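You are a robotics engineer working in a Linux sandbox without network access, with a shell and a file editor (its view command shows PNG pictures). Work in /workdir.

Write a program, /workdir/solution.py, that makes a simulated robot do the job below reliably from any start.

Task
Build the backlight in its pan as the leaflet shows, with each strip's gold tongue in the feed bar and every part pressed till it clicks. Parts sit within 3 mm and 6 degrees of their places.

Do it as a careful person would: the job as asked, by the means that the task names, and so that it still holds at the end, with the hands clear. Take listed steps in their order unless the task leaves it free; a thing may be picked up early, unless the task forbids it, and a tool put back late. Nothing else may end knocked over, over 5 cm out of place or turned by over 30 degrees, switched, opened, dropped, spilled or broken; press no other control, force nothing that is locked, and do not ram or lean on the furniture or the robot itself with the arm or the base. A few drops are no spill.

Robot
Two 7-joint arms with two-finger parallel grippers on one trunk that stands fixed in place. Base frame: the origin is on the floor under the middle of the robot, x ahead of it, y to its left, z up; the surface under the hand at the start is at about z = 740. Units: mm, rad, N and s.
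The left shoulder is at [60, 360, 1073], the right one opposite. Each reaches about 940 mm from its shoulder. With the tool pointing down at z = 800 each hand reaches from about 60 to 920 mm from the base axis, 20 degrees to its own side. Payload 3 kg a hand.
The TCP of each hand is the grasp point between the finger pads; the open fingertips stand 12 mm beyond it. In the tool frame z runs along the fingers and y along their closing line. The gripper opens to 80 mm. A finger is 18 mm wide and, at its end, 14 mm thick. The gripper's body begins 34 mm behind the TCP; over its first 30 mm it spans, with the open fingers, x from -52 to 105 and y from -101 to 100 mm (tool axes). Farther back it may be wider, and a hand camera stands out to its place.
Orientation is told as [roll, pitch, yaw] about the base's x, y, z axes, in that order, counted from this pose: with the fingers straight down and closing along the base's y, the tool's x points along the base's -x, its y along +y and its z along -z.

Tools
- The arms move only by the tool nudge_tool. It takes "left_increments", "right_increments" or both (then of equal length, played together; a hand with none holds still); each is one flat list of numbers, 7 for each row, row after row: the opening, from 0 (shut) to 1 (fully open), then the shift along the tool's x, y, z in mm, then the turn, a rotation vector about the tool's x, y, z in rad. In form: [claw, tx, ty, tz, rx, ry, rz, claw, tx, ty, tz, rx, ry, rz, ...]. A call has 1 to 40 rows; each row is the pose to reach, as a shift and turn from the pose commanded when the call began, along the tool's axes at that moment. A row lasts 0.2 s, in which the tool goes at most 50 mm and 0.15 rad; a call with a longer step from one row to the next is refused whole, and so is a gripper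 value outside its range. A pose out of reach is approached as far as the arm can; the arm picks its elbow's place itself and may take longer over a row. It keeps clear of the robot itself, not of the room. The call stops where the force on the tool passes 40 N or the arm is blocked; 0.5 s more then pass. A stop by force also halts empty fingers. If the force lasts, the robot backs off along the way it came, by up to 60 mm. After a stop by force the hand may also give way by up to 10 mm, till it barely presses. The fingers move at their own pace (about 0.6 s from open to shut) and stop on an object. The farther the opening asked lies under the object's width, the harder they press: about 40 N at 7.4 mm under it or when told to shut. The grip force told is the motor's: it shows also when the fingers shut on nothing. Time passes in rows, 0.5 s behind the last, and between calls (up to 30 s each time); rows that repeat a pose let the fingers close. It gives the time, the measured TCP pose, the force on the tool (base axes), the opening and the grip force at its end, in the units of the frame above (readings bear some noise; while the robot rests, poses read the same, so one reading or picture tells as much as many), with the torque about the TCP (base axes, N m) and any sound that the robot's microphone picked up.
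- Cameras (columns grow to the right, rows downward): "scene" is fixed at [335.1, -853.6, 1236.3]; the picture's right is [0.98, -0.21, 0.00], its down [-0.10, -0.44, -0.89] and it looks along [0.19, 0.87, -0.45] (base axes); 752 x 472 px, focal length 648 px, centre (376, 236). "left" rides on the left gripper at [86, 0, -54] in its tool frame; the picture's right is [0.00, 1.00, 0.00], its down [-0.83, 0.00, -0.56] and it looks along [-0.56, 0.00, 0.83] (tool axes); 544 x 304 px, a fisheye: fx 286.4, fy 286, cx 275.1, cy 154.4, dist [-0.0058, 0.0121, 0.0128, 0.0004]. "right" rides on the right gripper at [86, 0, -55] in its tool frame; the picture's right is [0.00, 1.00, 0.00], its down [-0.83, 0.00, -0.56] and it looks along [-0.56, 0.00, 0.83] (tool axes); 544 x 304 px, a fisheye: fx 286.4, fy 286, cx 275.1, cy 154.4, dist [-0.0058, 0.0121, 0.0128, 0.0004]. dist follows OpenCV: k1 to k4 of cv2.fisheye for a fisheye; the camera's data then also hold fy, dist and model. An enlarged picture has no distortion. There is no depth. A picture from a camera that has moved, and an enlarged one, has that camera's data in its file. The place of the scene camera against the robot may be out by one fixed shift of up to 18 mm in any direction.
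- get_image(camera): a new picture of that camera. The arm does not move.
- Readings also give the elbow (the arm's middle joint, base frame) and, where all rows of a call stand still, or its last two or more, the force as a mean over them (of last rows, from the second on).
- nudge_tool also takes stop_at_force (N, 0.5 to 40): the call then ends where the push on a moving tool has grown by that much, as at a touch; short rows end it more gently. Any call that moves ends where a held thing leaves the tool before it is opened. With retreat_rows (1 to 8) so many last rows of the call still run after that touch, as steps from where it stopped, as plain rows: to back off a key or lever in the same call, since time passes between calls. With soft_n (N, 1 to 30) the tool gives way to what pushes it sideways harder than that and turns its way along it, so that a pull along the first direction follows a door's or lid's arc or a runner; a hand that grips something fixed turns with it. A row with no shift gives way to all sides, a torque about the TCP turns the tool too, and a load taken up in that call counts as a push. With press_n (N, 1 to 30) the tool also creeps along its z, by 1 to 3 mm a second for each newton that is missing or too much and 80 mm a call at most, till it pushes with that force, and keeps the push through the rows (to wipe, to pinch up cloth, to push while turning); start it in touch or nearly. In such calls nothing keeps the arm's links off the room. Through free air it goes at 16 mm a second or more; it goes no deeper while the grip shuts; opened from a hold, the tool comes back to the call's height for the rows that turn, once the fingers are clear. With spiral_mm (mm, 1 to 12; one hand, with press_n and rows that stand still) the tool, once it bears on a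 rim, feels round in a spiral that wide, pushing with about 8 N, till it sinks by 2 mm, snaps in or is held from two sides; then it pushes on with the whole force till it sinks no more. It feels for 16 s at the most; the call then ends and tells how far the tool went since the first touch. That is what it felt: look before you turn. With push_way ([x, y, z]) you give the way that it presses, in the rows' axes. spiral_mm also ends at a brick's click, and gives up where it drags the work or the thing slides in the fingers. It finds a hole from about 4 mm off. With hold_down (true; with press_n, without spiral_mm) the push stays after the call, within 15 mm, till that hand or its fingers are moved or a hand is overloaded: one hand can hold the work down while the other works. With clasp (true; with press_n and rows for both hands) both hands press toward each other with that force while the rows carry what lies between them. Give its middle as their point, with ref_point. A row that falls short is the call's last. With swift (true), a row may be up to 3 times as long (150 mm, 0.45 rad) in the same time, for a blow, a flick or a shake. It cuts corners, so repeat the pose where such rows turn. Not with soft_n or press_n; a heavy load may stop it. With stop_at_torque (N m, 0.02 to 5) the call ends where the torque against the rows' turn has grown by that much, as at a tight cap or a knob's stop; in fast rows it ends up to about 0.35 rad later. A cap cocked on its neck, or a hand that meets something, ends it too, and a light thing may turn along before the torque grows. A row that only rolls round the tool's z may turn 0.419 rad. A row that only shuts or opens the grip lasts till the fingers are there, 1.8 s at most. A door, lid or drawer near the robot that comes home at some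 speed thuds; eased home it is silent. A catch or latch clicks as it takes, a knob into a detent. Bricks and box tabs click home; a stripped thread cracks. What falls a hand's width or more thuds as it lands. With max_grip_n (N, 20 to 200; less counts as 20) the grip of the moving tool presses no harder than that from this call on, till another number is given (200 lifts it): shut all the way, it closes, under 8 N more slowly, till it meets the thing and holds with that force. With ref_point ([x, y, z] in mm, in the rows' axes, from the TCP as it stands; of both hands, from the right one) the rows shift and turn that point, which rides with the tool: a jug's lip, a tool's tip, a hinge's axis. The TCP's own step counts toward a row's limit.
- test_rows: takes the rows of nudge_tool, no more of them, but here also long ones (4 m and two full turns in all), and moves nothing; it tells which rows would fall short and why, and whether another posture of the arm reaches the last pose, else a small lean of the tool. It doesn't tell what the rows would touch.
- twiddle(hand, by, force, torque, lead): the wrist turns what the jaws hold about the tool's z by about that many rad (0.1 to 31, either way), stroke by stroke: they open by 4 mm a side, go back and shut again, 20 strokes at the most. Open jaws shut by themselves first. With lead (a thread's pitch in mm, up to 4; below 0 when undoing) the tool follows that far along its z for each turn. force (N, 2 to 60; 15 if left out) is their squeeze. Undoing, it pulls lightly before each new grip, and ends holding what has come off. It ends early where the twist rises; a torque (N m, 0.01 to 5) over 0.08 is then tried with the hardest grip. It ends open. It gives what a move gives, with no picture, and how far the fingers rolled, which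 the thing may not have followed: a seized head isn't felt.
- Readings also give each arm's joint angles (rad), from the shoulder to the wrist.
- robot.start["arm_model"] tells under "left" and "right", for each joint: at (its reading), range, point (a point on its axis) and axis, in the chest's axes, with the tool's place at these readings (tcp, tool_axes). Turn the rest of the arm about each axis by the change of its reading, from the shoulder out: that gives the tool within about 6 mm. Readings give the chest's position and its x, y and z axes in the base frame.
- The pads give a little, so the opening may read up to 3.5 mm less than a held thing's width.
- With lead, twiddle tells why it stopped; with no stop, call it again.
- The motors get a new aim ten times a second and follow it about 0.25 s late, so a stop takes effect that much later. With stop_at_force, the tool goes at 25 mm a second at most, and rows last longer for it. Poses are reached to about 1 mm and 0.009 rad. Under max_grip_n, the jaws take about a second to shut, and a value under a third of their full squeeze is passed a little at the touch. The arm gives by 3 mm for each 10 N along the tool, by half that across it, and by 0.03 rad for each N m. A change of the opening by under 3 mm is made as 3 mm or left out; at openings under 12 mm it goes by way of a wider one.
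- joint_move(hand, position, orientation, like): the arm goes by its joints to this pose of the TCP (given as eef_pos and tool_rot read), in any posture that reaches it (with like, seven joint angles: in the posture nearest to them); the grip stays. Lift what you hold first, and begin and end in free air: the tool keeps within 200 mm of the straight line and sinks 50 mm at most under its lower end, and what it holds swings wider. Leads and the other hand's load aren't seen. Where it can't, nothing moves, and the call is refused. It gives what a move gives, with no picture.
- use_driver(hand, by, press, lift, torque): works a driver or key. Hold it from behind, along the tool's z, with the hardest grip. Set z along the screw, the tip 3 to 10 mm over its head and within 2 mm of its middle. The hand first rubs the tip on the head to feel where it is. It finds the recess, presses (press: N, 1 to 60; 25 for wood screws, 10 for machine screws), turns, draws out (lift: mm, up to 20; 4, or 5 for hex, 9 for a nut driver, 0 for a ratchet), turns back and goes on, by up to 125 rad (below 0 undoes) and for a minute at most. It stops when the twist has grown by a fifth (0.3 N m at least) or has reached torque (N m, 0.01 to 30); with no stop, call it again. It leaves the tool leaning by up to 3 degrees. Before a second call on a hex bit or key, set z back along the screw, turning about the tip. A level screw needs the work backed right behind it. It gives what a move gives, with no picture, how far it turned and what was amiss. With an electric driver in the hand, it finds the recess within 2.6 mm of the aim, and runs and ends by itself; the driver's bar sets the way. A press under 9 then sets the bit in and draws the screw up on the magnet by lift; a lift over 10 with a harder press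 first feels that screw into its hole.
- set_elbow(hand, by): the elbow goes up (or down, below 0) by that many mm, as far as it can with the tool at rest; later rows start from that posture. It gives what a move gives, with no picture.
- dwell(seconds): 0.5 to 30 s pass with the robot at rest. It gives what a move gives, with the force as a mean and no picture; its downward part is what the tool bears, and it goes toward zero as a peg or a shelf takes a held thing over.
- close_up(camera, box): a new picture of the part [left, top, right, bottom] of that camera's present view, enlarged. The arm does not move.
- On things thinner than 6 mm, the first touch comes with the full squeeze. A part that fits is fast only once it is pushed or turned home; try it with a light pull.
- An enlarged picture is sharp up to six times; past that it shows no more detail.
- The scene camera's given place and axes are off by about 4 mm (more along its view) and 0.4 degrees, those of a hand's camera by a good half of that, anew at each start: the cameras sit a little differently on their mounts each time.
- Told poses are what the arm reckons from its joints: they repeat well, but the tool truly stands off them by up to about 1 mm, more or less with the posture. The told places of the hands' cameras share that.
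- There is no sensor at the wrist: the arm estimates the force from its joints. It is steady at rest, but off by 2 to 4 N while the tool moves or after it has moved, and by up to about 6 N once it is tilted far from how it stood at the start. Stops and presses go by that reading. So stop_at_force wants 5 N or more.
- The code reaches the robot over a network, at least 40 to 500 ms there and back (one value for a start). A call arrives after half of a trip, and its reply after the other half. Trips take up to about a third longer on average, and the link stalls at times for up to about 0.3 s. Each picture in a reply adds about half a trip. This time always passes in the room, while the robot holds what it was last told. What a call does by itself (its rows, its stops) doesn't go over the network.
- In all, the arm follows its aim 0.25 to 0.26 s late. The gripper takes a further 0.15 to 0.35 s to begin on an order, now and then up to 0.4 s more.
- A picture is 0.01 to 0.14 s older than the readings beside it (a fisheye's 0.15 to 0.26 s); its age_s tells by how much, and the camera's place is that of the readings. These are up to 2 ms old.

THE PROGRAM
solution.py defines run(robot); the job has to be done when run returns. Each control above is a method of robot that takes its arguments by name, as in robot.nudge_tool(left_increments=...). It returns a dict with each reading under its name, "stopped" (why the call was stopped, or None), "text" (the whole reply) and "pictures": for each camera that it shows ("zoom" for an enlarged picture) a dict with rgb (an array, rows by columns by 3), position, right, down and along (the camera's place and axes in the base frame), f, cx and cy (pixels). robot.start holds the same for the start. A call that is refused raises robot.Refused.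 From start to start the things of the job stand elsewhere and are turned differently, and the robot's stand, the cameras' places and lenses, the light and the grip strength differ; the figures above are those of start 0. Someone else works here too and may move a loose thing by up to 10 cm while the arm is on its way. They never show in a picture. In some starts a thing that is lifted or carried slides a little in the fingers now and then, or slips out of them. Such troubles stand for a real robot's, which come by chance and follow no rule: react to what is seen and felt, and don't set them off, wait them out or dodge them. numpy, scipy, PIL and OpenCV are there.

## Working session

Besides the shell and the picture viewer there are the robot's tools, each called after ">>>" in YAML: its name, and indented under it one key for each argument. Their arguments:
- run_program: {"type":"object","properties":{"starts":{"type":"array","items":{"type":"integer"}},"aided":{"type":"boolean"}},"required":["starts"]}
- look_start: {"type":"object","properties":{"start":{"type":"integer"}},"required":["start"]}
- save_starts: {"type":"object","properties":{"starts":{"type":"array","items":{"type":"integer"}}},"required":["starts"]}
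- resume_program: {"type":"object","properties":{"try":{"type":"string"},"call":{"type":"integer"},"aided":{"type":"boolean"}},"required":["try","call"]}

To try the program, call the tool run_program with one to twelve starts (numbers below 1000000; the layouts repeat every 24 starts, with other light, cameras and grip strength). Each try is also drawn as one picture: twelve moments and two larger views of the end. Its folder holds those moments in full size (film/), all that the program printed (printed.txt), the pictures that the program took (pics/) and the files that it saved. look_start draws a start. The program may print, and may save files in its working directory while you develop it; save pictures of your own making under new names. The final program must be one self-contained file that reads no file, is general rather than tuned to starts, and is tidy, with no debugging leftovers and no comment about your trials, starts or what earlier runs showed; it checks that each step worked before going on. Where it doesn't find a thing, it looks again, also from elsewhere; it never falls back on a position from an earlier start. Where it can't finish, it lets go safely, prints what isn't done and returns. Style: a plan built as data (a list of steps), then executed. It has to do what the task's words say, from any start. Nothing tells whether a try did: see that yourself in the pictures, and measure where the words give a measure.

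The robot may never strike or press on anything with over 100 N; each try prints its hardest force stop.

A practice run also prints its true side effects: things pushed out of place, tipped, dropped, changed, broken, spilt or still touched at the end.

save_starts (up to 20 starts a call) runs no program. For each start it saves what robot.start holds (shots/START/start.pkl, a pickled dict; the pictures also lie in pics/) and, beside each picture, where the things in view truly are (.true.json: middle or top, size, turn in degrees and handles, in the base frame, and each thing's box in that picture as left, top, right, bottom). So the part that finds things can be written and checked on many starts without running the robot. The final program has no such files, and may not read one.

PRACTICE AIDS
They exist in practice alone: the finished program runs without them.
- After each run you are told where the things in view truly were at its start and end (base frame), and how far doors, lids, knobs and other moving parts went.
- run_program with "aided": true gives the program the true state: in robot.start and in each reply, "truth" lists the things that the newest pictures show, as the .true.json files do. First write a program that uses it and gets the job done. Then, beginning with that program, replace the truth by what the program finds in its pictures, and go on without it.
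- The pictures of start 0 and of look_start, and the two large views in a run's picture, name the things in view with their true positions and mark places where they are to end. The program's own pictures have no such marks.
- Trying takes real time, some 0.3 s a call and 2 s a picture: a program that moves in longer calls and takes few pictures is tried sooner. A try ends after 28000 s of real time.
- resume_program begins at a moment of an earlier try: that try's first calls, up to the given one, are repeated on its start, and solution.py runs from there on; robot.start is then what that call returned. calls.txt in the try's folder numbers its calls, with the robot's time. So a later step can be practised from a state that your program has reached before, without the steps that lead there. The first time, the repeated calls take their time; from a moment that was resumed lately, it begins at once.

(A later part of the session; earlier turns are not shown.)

```bash
cd /workdir && cat src/g_job.py
```

```text
# ---------------------------------------------------------------- the steps

@dataclass(eq=False)
class Step:
    """One part and its seat in the pan's frame, with the marks that the seat shows when empty and when filled."""
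    kind: Kind
    seat: np.ndarray
    empty: list = ()
    filled: list = ()

    def __str__(self):
        return f"{self.kind.name} at ({self.seat[0, 3]:.0f}, {self.seat[1, 3]:.0f}) of the pan"


def strip_step(x):
    seat = frame((x, -2, 11.5), PI / 2)
    return Step(STRIP, seat, rib_shape(x), [replace(LED_DISCS, solids=[apply(seat, disc) for disc in LED_DISCS.solids])])


PLAN = [Step(BAR, frame((0, 126, 7.9))),
        *(strip_step(x) for x in RIBS),
        *(Step(PIN, frame(socket - (0, 0, 7.2)), socket_shape([socket])) for socket in SOCKETS),
        *(Step(RAIL, frame((0, y, 18))) for y in (151.5, -151.5))]


@dataclass(eq=False)
class Carry:
    """A part on its way: the hand's pose in the part's frame, and the pose that the part is to get."""
    arm: Arm
    part: Part
    grip: np.ndarray
    goal: np.ndarray

    @property
    def pick(self):
        return self.part.pose @ self.grip

    @property
    def put(self):
        return self.goal @ self.grip

    @property
    def load(self):
        """The box round the part in the hand's frame."""
        bulk = apply(inv(self.grip), self.part.kind.bulk)
        return np.c_[bulk.min(0), bulk.max(0)]


def span(kind, grip):
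    """How wide a part is between the fingers."""
    return np.ptp(apply(inv(grip), kind.bulk)[:, 1])


def grips_of(part):
    """The poses, in the part's frame, in which a hand can take it, with a cost for the less firm ones."""
    if part.kind is not PIN or is_upright(part.pose):
        pad = frame((0, 0, -8))
        return [(raised(grip @ pad @ frame(pitch=lean) @ inv(pad), 4 * abs(lean)),
                 norm(grip[:2, 3]) / 20 + (grip - part.kind.grips[0])[2, 3] / 1.5)
                for grip in part.kind.grips for lean in (0, -0.3)]
    middle = part.pose @ PIN_MIDDLE
    heading = np.arctan2(middle[1, 2], middle[0, 2])
    room = middle[2, 3] - part.bulk[:, 2].min() - 1
    ways = [(yaw, lean, 4.5 * np.sin(2 * lean)) for yaw in (0, PI) for lean in (-0.4, -0.25, 0.4, 0.75, 0.85)]
    found = []
    for yaw, lean, x in ways + list(itertools.product(ROUND, [0], (0, 4.5, -4.5))):
        z = (room - (9 - abs(x)) * abs(np.sin(lean))) / np.cos(lean) - FINGERTIP
        found.append((inv(part.pose) @ frame(middle[:3, 3], heading + yaw, lean) @ frame((-x, 0, -z)),
                      4 * abs(np.sin(yaw)) + 4 * abs(np.sin(2 * yaw)) + abs(x) / 10))
    return found


def seats_for(kind, seat, grip):
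    """The poses in which a part fits a seat."""
    if kind is PIN:
        return [seat @ frame(yaw=-angles(grip)[0])]
    return [seat @ frame(yaw=turn) for turn in kind.turns]


def holder_seats(holders, grip):
    """Poses of a pin with its stem in a holder; the tilted ones spare the hand some lean and right themselves."""
    yaw, lean, roll = angles(grip)
    tilts = [tilt for tilt in (0.1, 0.3, 0.42) if -0.5 < lean - np.sign(lean) * tilt < 0.8 and abs(roll) < 0.05]
    return [holder @ frame((0, 0, HOLDER_TOP - 4.8 + 5.4 * tilt), turn, -np.sign(lean) * tilt) @ frame((0, 0, -2.2), -yaw)
            for holder in holders for turn in ROUND[::2] for tilt in tilts]


class Job(Bench):
    def __init__(self, robot, plan):
        super().__init__(robot, plan)
        self.carry = None
        self.tried = []

    def choose(self, parts, goals_for, limit=np.inf):
        """The easiest way to take one of the parts and bring it to one of the poses `goals_for(grip)`."""
        def effort(pose):
            return abs(angles(pose)) @ (0.2, 3, 8) + np.array([arm.strain(pose) for arm in self.arms])

        options = []
        for part in parts:
            obstacles = self.obstacles(but=part)
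            for grip, cost in grips_of(part):
                pick, width = part.pose @ grip, span(part.kind, grip)
                cost += 8 * sum(norm((pick - other)[:3, 3]) < 10 and norm(turn_of(inv(pick) @ other)) < 0.2
                                for other in self.tried)
                cost += effort(pick) + self.crowding(pick, width + PLAY, obstacles)
                for goal in goals_for(grip) if min(cost) < limit else ():
                    put = raised(goal @ grip, max(part.kind.let_go_between[0], 1.5))
                    costs = cost + effort(put) + self.crowding(put, width, obstacles)
                    costs += 25 * (1 - goal[2, 2]) + norm((pick - put)[:3, 3]) / 500
                    options += [(total + 0.3 * (arm is not self.active), Carry(arm, part, grip, goal))
                                for total, arm in zip(costs, self.arms) if total < limit]
        options.sort(key=lambda option: option[0])
        for _ in range(30):
            if not options:
                break
            cost, carry = options.pop(0)
            self.use(carry.arm)
            LOG("  option", cost, carry.arm.side, carry.grip[[0, 2], 3], *[np.r_[(inv(self.pan) @ p)[:3, 3], angles(p)[:2]] for p in (carry.pick, carry.put)])
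            there = [raised(carry.pick, 50), carry.pick]
            if carry.arm.reaches(there + [raised(carry.put, 50), carry.put]):
                return carry
            if not carry.arm.reaches(there):
                options = [(c, other) for c, other in options if other.arm is not carry.arm or other.grip is not carry.grip]
        return None

    def inspect_pin(self, pin):
        """Looks at a pin from near; if there is none, the next likely place takes its turn."""
        place = (pin.pose @ PIN_MIDDLE)[:3, 3]
        poses = [eye(place + (-12, 0, 135), lean=0.3), eye(place + (-105, 0, 115))]
        arm = self.handiest(poses[0])
        views = []
        for pose in poses:
            self.travel(arm, pose, opening=60)
            views.append(arm.look(place, 35))
            for part in self.seated:
                views[-1].hide(part.pose, part.kind.solids)
        pin.pose, pin.inspected = read_pin(self.pan, self.holders, place, views), True
        others = [part for part in self.parts(PIN) if part.inspected and part is not pin]
        if pin.pose is None or not apart([pin], others + [part for part in self.seated if part.kind is PIN]):
            self.loose.remove(pin)
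            self.loose, self.maybe_pins = self.loose + self.maybe_pins[:1], self.maybe_pins[1:]

    def pick_up(self, carry):
        """Checks by sight that the part is still there, feels down round it, grips it and lifts it."""
        arm, part, kind = carry.arm, carry.part, carry.part.kind
        self.hover(arm, carry.pick, 28, opening=span(kind, carry.grip) + PLAY)
        view = arm.look((part.pose @ PIN_MIDDLE)[:3, 3] if kind is PIN else None)
        spread = (2, 2, 0, 0, 0, 0) if kind is PIN else (3, 3, 1, 0.003, 0.005, 0.015)
        pose, share = fit(kind.shape, part.pose, [view], spread, (5, 3, 2, 1, 0.6), frame(part.pose[:3, 3]))
        LOG("  pre", six(inv(part.pose) @ pose), share)
        if share < 0.5:
            raise Trouble(f"the {kind.name} is no longer where it was seen")
        part.pose = pose
        self.tried.append(carry.pick)
        height = arm.lower(carry.pick)
        LOG("  at", six(inv(carry.pick) @ arm.pose))
        if height > 2.5:
            raise Trouble(f"the fingers met something on their way down to the {kind.name}")
        if arm.touches:
            arm.move(raised(arm.aim, 0.7))
        carry.grip = inv(part.pose) @ arm.pose
        carry.grip = carry.grip @ frame((0, carry.load[1].mean(), 0))
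        self.carry = carry
        arm.set_fingers(0)
        LOG("  gripped", arm.width, six(inv(carry.pick) @ arm.pose))
        self.check_hold()
        arm.move(raised(arm.aim, 25), stride=5, stop_at_force=15)

    def check_hold(self):
        carry = self.carry
        if not carry.part.kind.width - 4 < carry.arm.width < span(carry.part.kind, carry.grip) + 2:
            raise Trouble(f"the {carry.part.kind.name} is not rightly in the fingers")

    def measure_hold(self):
        """Sees how the part sits in the fingers, slid or not; gives the view with the part masked out."""
        self.check_hold()
        carry, arm, kind = self.carry, self.carry.arm, self.carry.part.kind
        pads, pose = arm.pose @ frame((0, 0, -8)), arm.pose @ inv(carry.grip)
        view = arm.look(pose[:3, 3] if kind is PIN else None, 28)
        if kind is PIN:
            shape = [replace(patch, cue=unlike) for patch in kind.shape]
            fits = (fit(shape, pose @ frame((0, 0, z)), [view], (0, 0, 1.5, 0, 0, 0), (3, 2, 1)) for z in (0, -3, -6))
        else:
            slides = [frame((x, 0, z), pitch=pitch) for x in (0, 5, -5) for pitch in (0, 0.08, -0.08, 0.2, -0.2)
                      for z in (0, -3, -6)]
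            fits = (fit(kind.shape, pads @ slide @ inv(pads) @ pose, [view], (2, 0.3, 2, 0.005, 0.04, 0.015),
                        about=pads) for slide in slides)
        found, share = best_fit(fits, 0.8 if kind is STRIP else 0.65)
        LOG("  hold", six(inv(arm.pose) @ found @ carry.grip), share)
        if share < 0.35:
            raise Trouble(f"the {kind.name} is not rightly in the fingers")
        carry.grip = inv(found) @ arm.pose
        view.hide(found, kind.solids)
        return view

    def bring(self):
        self.hover(self.carry.arm, self.carry.put, 15, load=[self.carry.load], stride=35)

    def set_down(self, measure_seat):
        """Brings the part over its seat, lines it up by sight and lowers it till it is in."""
        carry, arm = self.carry, self.carry.arm
        lowest, highest = carry.part.kind.let_go_between
        self.bring()
        over = arm.aim
        for miss in ((0, 0), (0.8, 0), (-0.8, 0), (1.8, 0), (-1.8, 0), (0, 1.2), (0, -1.2)):
            seat = measure_seat(self.measure_hold())
            height = arm.lower(seat @ carry.grip @ frame((*miss, 0)), lowest)
            LOG("  down", height, six(inv(seat @ carry.grip) @ arm.pose), self.clicks())
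            if height < highest:
                carry.goal = seat
                return
            arm.move(raised(arm.aim, (over - arm.aim)[2, 3]), stride=8, rest=2)
        raise Trouble(f"the {carry.part.kind.name} does not go into its seat")

    def lay_down(self):
        """Brings the part to its goal, lowers it till it bears, and lets go."""
        self.bring()
        self.carry.arm.lower(self.carry.put, -0.5)
        self.let_go()

    def let_go(self):
        arm, part = self.carry.arm, self.carry.part
        part.pose, self.carry = self.carry.goal, None
        arm.set_fingers(max(part.kind.width, arm.width + 1) + 3)
        arm.move(raised(arm.aim, 24), stride=8)

    def put_back(self):
        """Returns what a hand still holds to where it came from."""
        carry = self.carry
        if carry is not None and carry.arm.width > 1:
            carry.goal = carry.part.pose
            if norm((carry.arm.pose - carry.pick)[:3, 3]) < 5:
                self.let_go()
            else:
                self.lay_down()
        self.carry = None

    def clicks(self):
        return sum(arm.clicks for arm in self.arms)

    def press_home(self, part, yaw, clicks):
        """Presses on a part with the shut fingertips, harder each time, till more than `clicks` have been heard."""
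        over = frame(apply(part.pose, part.kind.press_at) + (0, 0, 8 + FINGERTIP), yaw)
        arm = self.handiest(over)
        self.travel(arm, raised(over, 12), opening=0)
        for force in (24, 30, 35):
            arm.settle(over, 0.7)
            start = arm.aim
            arm.feel_down(22, force, 0.8)
            height = arm.pose[2, 3] - over[2, 3] + 8
            LOG("  press", force, height, six(inv(over) @ arm.pose)[:2], self.clicks() - clicks, _last[0][arm.side + '_ft_force'])
            arm.move(start, stride=10)
            if self.clicks() > clicks and abs(height) < 3.5:
                return
        raise Trouble(f"the {part.kind.name} did not click home")

    def right_up(self):
        """Levers the held pin upright about its stem's end."""
        arm = self.carry.arm
        arm.move(shifted(arm.aim, self.carry.goal[:3, 2] * (-9, -9, 0)), stride=1, rest=2)

    def open_spots(self, near):
        """Poses on the mat in which a lying pin can be taken by a leaning hand."""
        def awkwardness(spot):
            pick = spot @ frame((2, 0, 16), pitch=0.8)
            return (self.crowding(pick, 40, obstacles) + min(arm.strain(pick) for arm in self.arms)
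                    + max(30 - norm(obstacles - spot[:3, 3], axis=1).min(), 0) / 3 + norm((spot - near)[:3, 3]) / 300)

        obstacles = self.obstacles()
        return sorted((self.pan @ frame((x, y, 0), heading) for x in range(-175, -120, 15) for y in range(-280, 281, 15)
                       for heading in (0, PI / 2, -PI / 2)), key=awkwardness)[:4]

    def stand_up(self, pins):
        """Brings one of the fallen pins upright into a holder or, where no hand can, lays it out in the open."""
        def seat_seen(view):
            holder = min(self.holders, key=lambda pose: norm((pose - carry.goal)[:3, 3]))
            seen, share = fit(HOLDER_SHAPE, holder, [view], (1.5, 1.5, 0, 0, 0, 0))
            LOG("  holder", six(inv(holder) @ seen)[:3], share)
            return seen @ inv(holder) @ carry.goal

        empty = [pose for pose in self.holders
                 if all(norm((part.bulk - pose[:3, 3])[:, :2], axis=1).min() > 12 for part in self.loose)]
        carry = self.choose(pins, functools.partial(holder_seats, empty), TOUCH)
        if carry is not None:
            self.pick_up(carry)
            self.set_down(seat_seen)
            self.right_up()
            self.let_go()
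        else:
            goals = [spot @ frame((0, 0, height), pitch=tilt) @ inv(PIN_MIDDLE)
                     for spot in self.open_spots(pins[0].pose) for tilt, height in PIN_RESTS]
            carry = self.choose(pins, lambda grip: goals)
            if carry is None:
                raise Trouble("no hand gets at the fallen pin")
            self.pick_up(carry)
            self.lay_down()
        carry.part.inspected = False

    def standing_pins(self):
        """The pins that stand, each seen from near. A fallen one is stood up if it lies in the pan or is the last."""
        for _ in range(4):
            while unseen := [pin for pin in self.parts(PIN) if not pin.inspected]:
                self.inspect_pin(min(unseen, key=lambda pin: norm((pin.pose - self.active.pose)[:3, 3])))
            due = list(filter(self.over_pan, self.parts(PIN))) or self.parts(PIN)
            standing = [pin for pin in due if is_upright(pin.pose)]
            if standing or not due:
                return standing
            self.stand_up(due)
        raise Trouble("the fallen pin does not stay upright")

    def next_parts(self, kind):
        """The parts to choose from: what lies in the pan or on top of others has to go first."""
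        if kind is PIN:
            return self.standing_pins()
        ranks = {part: part.bulk[:, 2].mean() + 12 * self.over_pan(part) for part in self.parts(kind)}
        return [part for part, rank in ranks.items() if rank > max(ranks.values()) - 4]

    def install(self, step):
        parts = self.next_parts(step.kind)
        if not parts:
            raise Trouble(f"no {step.kind.name} is to be seen")
        carry = self.choose(parts, functools.partial(seats_for, step.kind, self.pan @ step.seat))
        if carry is None:
            raise Trouble(f"no hand gets the {step.kind.name} to its seat")
        self.pick_up(carry)
        clicks, seat = self.clicks(), inv(self.pan) @ carry.goal
        self.set_down(lambda view: self.refit_pan([view], (1.5, 1.5, 0.4, 0, 0, 0.004), (2.5, 1.5, 1, 0.6),
                                                  frame(view.hand_pose[:3, 3])) @ seat)
        self.let_go()
        self.press_home(carry.part, angles(carry.put)[0], clicks)
        self.loose.remove(carry.part)
        self.done.append(step)
        self.tried = []

    def achieve(self, step):
        """Tries a step till it is done; after a mishap the hand is emptied and the bench looked over anew."""
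        for attempt in range(ATTEMPTS):
            try:
                self.put_back()
                self.get_bearings()
                if attempt or not self.loose:
                    self.survey(offset=(0, 0, 20, -20)[attempt % 4])
                self.install(step)
                return True
            except self.mishaps as mishap:
                print(f"{step}: {mishap}")
        return False

    def retire(self):
        """Lets go and takes the hands clear."""
        for action in (self.put_back, self.put_back, *[functools.partial(self.use, None)] * 2):
            try:
                action()
            except self.mishaps as mishap:
                print(mishap)
```

```bash
cd /workdir && cat src/f_bench.py src/h_run.py src/z_dev.py x_pins.py
```

```text
# ---------------------------------------------------------------- the workbench

# Places in the pan's frame and leans from which each camera looks its half of the mat over.
LOOKOUTS = ((-185, 220, 200, 0.3), (-185, 50, 200, 0.3), (-170, 140, 290, 0.3),
            (-80, 80, 300, 0.2), (-80, 240, 300, 0.2))
TOUCH = 30  # the cost of a pose in which the hand would touch something
PLAY = 6.5  # how much wider than a part the fingers are opened to take it
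ATTEMPTS = 6


def eye(camera_place, yaw=0.0, lean=0.0):
    """The pose of a hand whose camera is at the given place."""
    return frame(camera_place, yaw, lean) @ frame(-CAMERA_AT)


def clearance(pose, boxes, points, scale=1):
    """By how much boxes in a hand's frame could grow before they hold one of the points; negative if they do."""
    local = apply(inv(pose), points).T.copy()
    return min((np.maximum(sides[:, :1] - local, local - sides[:, 1:]) * scale).max(0).min(initial=99)
               for sides in np.array(boxes))


class Bench:
    """What is known of the things on the bench, and how the arms get about among them."""

    def __init__(self, robot, plan):
        self.arms = [Arm(robot, "right"), Arm(robot, "left")]
        self.mishaps = (Trouble, robot.Refused)
        self.plan, self.done, self.uncalibrated = plan, [], list(self.arms)
        self.active = self.pan = None
        self.loose, self.holders, self.maybe_pins, self.clutter = [], [], [], np.zeros((0, 3))

    @property
    def seated(self):
        return [Part(step.kind, self.pan @ step.seat) for step in self.done]

    def missing(self, kind):
        return sum(step.kind is kind and step not in self.done for step in self.plan)

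    def parts(self, kind):
        return [part for part in self.loose if part.kind is kind]

    def over_pan(self, part):
        return in_pan(apply(inv(self.pan), part.bulk)).any()

    def obstacles(self, but=None):
        return np.vstack([apply(self.pan, FIXTURE_TOPS), self.clutter,
                          *(apply(pose, HOLDER_BODY[24::2]) for pose in self.holders),
                          *(part.bulk for part in self.loose + self.seated if part is not but)])

    def crowding(self, pose, opening, obstacles):
        """A cost that grows as the fingers or the body of a hand come near to anything, and leaps at a touch."""
        boxes = gripper_boxes(opening)
        distances = norm(obstacles - pose[:3, 3], axis=1)
        corners = apply(inv(self.pan) @ pose, np.vstack([box(*sides) for sides in boxes]))
        heights = corners[:, 2] - ground(corners)
        fingers = clearance(pose, boxes[:4], obstacles[distances < 70], np.array([[1], [1], [5]]))
        body = min(clearance(pose, boxes[4:], obstacles[distances < 220]), heights[32:].min())
        return ((max(5 - fingers, 0) / 2) ** 2 + (max(16 - body, 0) / 5) ** 2 + max(-heights[:32].min(), 0)
                + TOUCH * (fingers < 0 or body < 5))

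    def travel(self, arm, goal, opening=None, load=(), stride=45):
        """Goes up, across and down, as low as is safe for the hand and for the boxes of its load."""
        obstacles = self.obstacles()
        obstacles = obstacles[obstacles[:, 2] > self.pan[2, 3] + 20]
        boxes = [*gripper_boxes(80), *load]
        for height in self.pan[2, 3] + np.arange(55, 220, 8):
            up, over = (raised(pose, max(height - pose[2, 3], 0)) for pose in (arm.aim, goal))
            if all(clearance(pose, boxes, obstacles) > 14 for pose in arm.way([over], 25, 0.15, up)):
                break
        if (opening or 0) > arm.opening and up[2, 3] > arm.aim[2, 3] + 10:
            arm.move(up)
        arm.move(up, over, over, goal, stride=stride, rest=2, opening=opening)

    def hover(self, arm, goal, least, opening=None, load=(), stride=45):
        """Goes over a goal, at least `least` above it and so that the fingers and their load are in free air."""
        obstacles = self.obstacles()
        boxes, scale = [*gripper_boxes(opening or arm.width)[:4], *load], np.array([[0.6], [0.6], [1]])
        height = next((h for h in range(least, 50, 2) if clearance(raised(goal, h), boxes, obstacles, scale) > 5), 50)
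        self.travel(arm, raised(goal, height), opening, load, stride)

    def handiest(self, pose):
        """Takes the arm for which a pose is easiest into use."""
        self.use(min(self.arms, key=lambda arm: arm.strain(pose) + 0.7 * (arm is not self.active)))
        return self.active

    def use(self, arm):
        """Parks the arm that worked last, unless it is this one."""
        if self.active not in (None, arm):
            self.travel(self.active, self.active.parking)
            self.active.untangle()
        self.active = arm

    def view_from(self, arm, place, yaw=0.0, lean=0.0):
        self.use(arm)
        self.travel(arm, self.pan @ eye(place, yaw, lean), opening=80)
        return arm.look()

    def locate_pan(self):
        for arm in self.arms:
            arm.move(shifted(arm.aim, (min(400 - arm.aim[0, 3], 0), 0, 20)), arm.parking)
            arm.untangle()
        for arm, y in itertools.product(self.arms, (-40, 150, -200)):
            arm.move(frame((470, y, 1070), pitch=0.1), rest=2)
            view = arm.look()
            view.rgb *= finger_gain(view)
            self.pan = find_pan(view)
            if self.pan is not None:
                self.active = arm
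                return
            arm.move(arm.parking)
        raise Trouble("the pan is not to be seen")

    def calibrate(self, arm):
        """Finds how the camera sits on the hand, its colour balance, and the pan's exact pose."""
        side = arm.sign
        views = [self.view_from(arm, *where) for where in (
            ((0, 130 * side, 170), -side * PI / 2), ((-60, 0, 210), 0, 0.3),
            ((-70, -110 * side, 170), side), ((-120, 0, 170),))]
        found = calibration(views, arm.mount, self.pan)
        if found is None:
            raise Trouble("the pan's sockets are not to be seen")
        arm.mount, self.pan = found
        colours, seen = views[1].chart(level(self.pan, (-90, 90), (-145, 145), 5, 4))
        arm.gain = arm.gain * 160 / np.median(colours[seen], 0)

    def get_bearings(self):
        if self.pan is None:
            self.locate_pan()
        while self.uncalibrated:
            self.calibrate(self.uncalibrated[0])
            self.uncalibrated.pop(0)

    def refit_pan(self, views, spread, reaches, about=None):
        """The pan's pose as the views show it by its rim and the marks of its seats; keeps track of its place."""
        shape = RIM_SHAPE + [patch for step in self.plan for patch in (step.filled if step in self.done else step.empty)]
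        pan, share = fit(shape, self.pan, views, spread, reaches, about)
        LOG("  pan", six(inv(self.pan if about is None else about) @ pan @ inv(self.pan) @ (self.pan if about is None else about)), share)
        if share < 0.3:
            return self.pan
        self.pan = raised(pan, (self.pan - pan)[2, 3])
        return pan

    def survey(self, offset=0):
        """Looks the whole mat over, from lookouts shifted by `offset`, and lists what is loose on it."""
        views = []
        for arm in sorted(self.arms, key=lambda arm: arm is not self.active):
            views += [self.view_from(arm, (x + offset, y * arm.sign + offset, z), 0, lean) for x, y, z, lean in LOOKOUTS]
        self.refit_pan(views, (4, 4, 0, 0, 0, 0.02), (8, 5, 3, 2, 1))
        self.holders = find_holders(self.pan, views)
        self.clutter = find_clutter(self.pan, views)
        for view, part in itertools.product(views, self.seated):
            view.hide(part.pose, part.kind.solids)
        found = []
        for kind in (STRIP, BAR, RAIL):
            known = [part.pose for part in self.parts(kind)]
            found += find_long_parts(kind, self.missing(kind), self.pan, views, known, self.seated)
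        left_in_pan = [Part(PIN, pin.pose) for pin in self.parts(PIN) if pin.inspected and self.over_pan(pin)]
        pins, count = apart(left_in_pan + find_pins(self.pan, views), found + self.seated), self.missing(PIN)
        self.loose, self.maybe_pins = found + pins[:count], pins[count:count + 8]
        LOG("survey", *[p.kind.name[-4:] + "(%.0f,%.0f,%.0f)" % tuple(apply(inv(self.pan), p.pose[:3, 3])) for p in self.loose], len(self.holders))

def run(robot):
    job = Job(robot, PLAN)
    undone = list(itertools.dropwhile(job.achieve, PLAN))
    job.retire()
    print("Not done: " + "; ".join(map(str, undone)) if undone else "Every part has clicked home.")

# ---- development only
import pickle, time
np.set_printoptions(precision=2, suppress=True, linewidth=200)
_log = open('log.txt', 'w')
def LOG(*a): _print(f'[v{_n[0]} c{_c[0]}]', *[np.round(x, 2) if isinstance(x, (float, np.floating, np.ndarray, list)) else x for x in a], file=_log, flush=True)
def DEBUG(*a): pass
def six(E): return np.r_[E[:3, 3], turn_of(E) * 1e3]
_look = Arm.look; _n = [0]
def look(self, *a, **k):
    v = _look(self, *a, **k); _n[0] += 1
    pickle.dump(dict(png=cv2.imencode('.png', np.rint(v.rgb / self.gain).astype(np.uint8))[1], f=v.f, cx=v.centre[0] + .5, cy=v.centre[1] + .5, hand=v.hand_pose, mount=self.mount, opening=v.opening, gain=self.gain, side=self.side, pan=B[0].pan), open(f'v{_n[0]:03d}.pkl', 'wb'))
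    return v
Arm.look = look
B = []
_init = Bench.__init__
def init(self, *a): _init(self, *a); B.append(self)
Bench.__init__ = init
_print = print
def print(*a): _print(*a); LOG('PRINT', *a)
_c = [0]; _last = [None]
class Counting:
    def __init__(s, r): s._r = r; s.start = r.start; s.Refused = r.Refused
    def __getattr__(s, k):
        def call(**kw):
            _c[0] += 1
            r = getattr(s._r, k)(**kw)
            _last[0] = r
            if r.get('heard') and k != 'nudge_tool': LOG('HEARD in', k, r['heard'])
            if r.get('heard') and r['heard'] != 'snap' or r.get('stopped') and 'stop_at_force' not in kw: LOG('EVENT', k, r.get('heard'), r.get('stopped'))
            if k == 'test_rows' and 'every row' not in r['text']: LOG('   ', r['text'][:200])
            return r
        return call
_run = run
def run(robot):
    t = time.time(); _run(Counting(robot)); _print('seated', len(B[0].seated), 'real', round(time.time() - t), 'cpu', round(time.process_time()))
_install = Job.install
def install(self, step): LOG(str(step)); _install(self, step)
Job.install = install

def _run(robot):
    job = Job(robot, PLAN)
    rng = np.random.default_rng(int(robot.start['pictures']['scene']['rgb'].sum()) % 1000)
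    job.get_bearings(); job.survey()
    pins = job.standing_pins()
    ru = Job.right_up
    def right_up(self):
        use = rng.random() < 0.5
        LOG('  ARC', use)
        if use: ru(self); LOG('  arc', six(inv(self.carry.put) @ self.carry.arm.pose), _last[0][self.carry.arm.side + '_ft_force'])
        a = self.carry.arm; a.look(apply(a.pose, (0, 0, -14)), 25)
    Job.right_up = right_up
    # topple up to three pins by letting them fall
    for pin in pins[:len(pins) - 2]:
        try:
            c = job.choose([pin], lambda grip: [pin.pose])
            job.pick_up(c)
            job.carry = None
            c.arm.move(raised(c.pick, 8) @ frame(pitch=rng.choice([-.22, .22])), stride=8, rest=1)
            c.arm.set_fingers(20); c.arm.move(raised(c.arm.aim, 30))
        except Trouble as t: print('prep', t); job.put_back()
    job.tried = []
    job.survey()
    for step in PLAN[5:10]:
        if not job.achieve(step): break
    job.retire()
```

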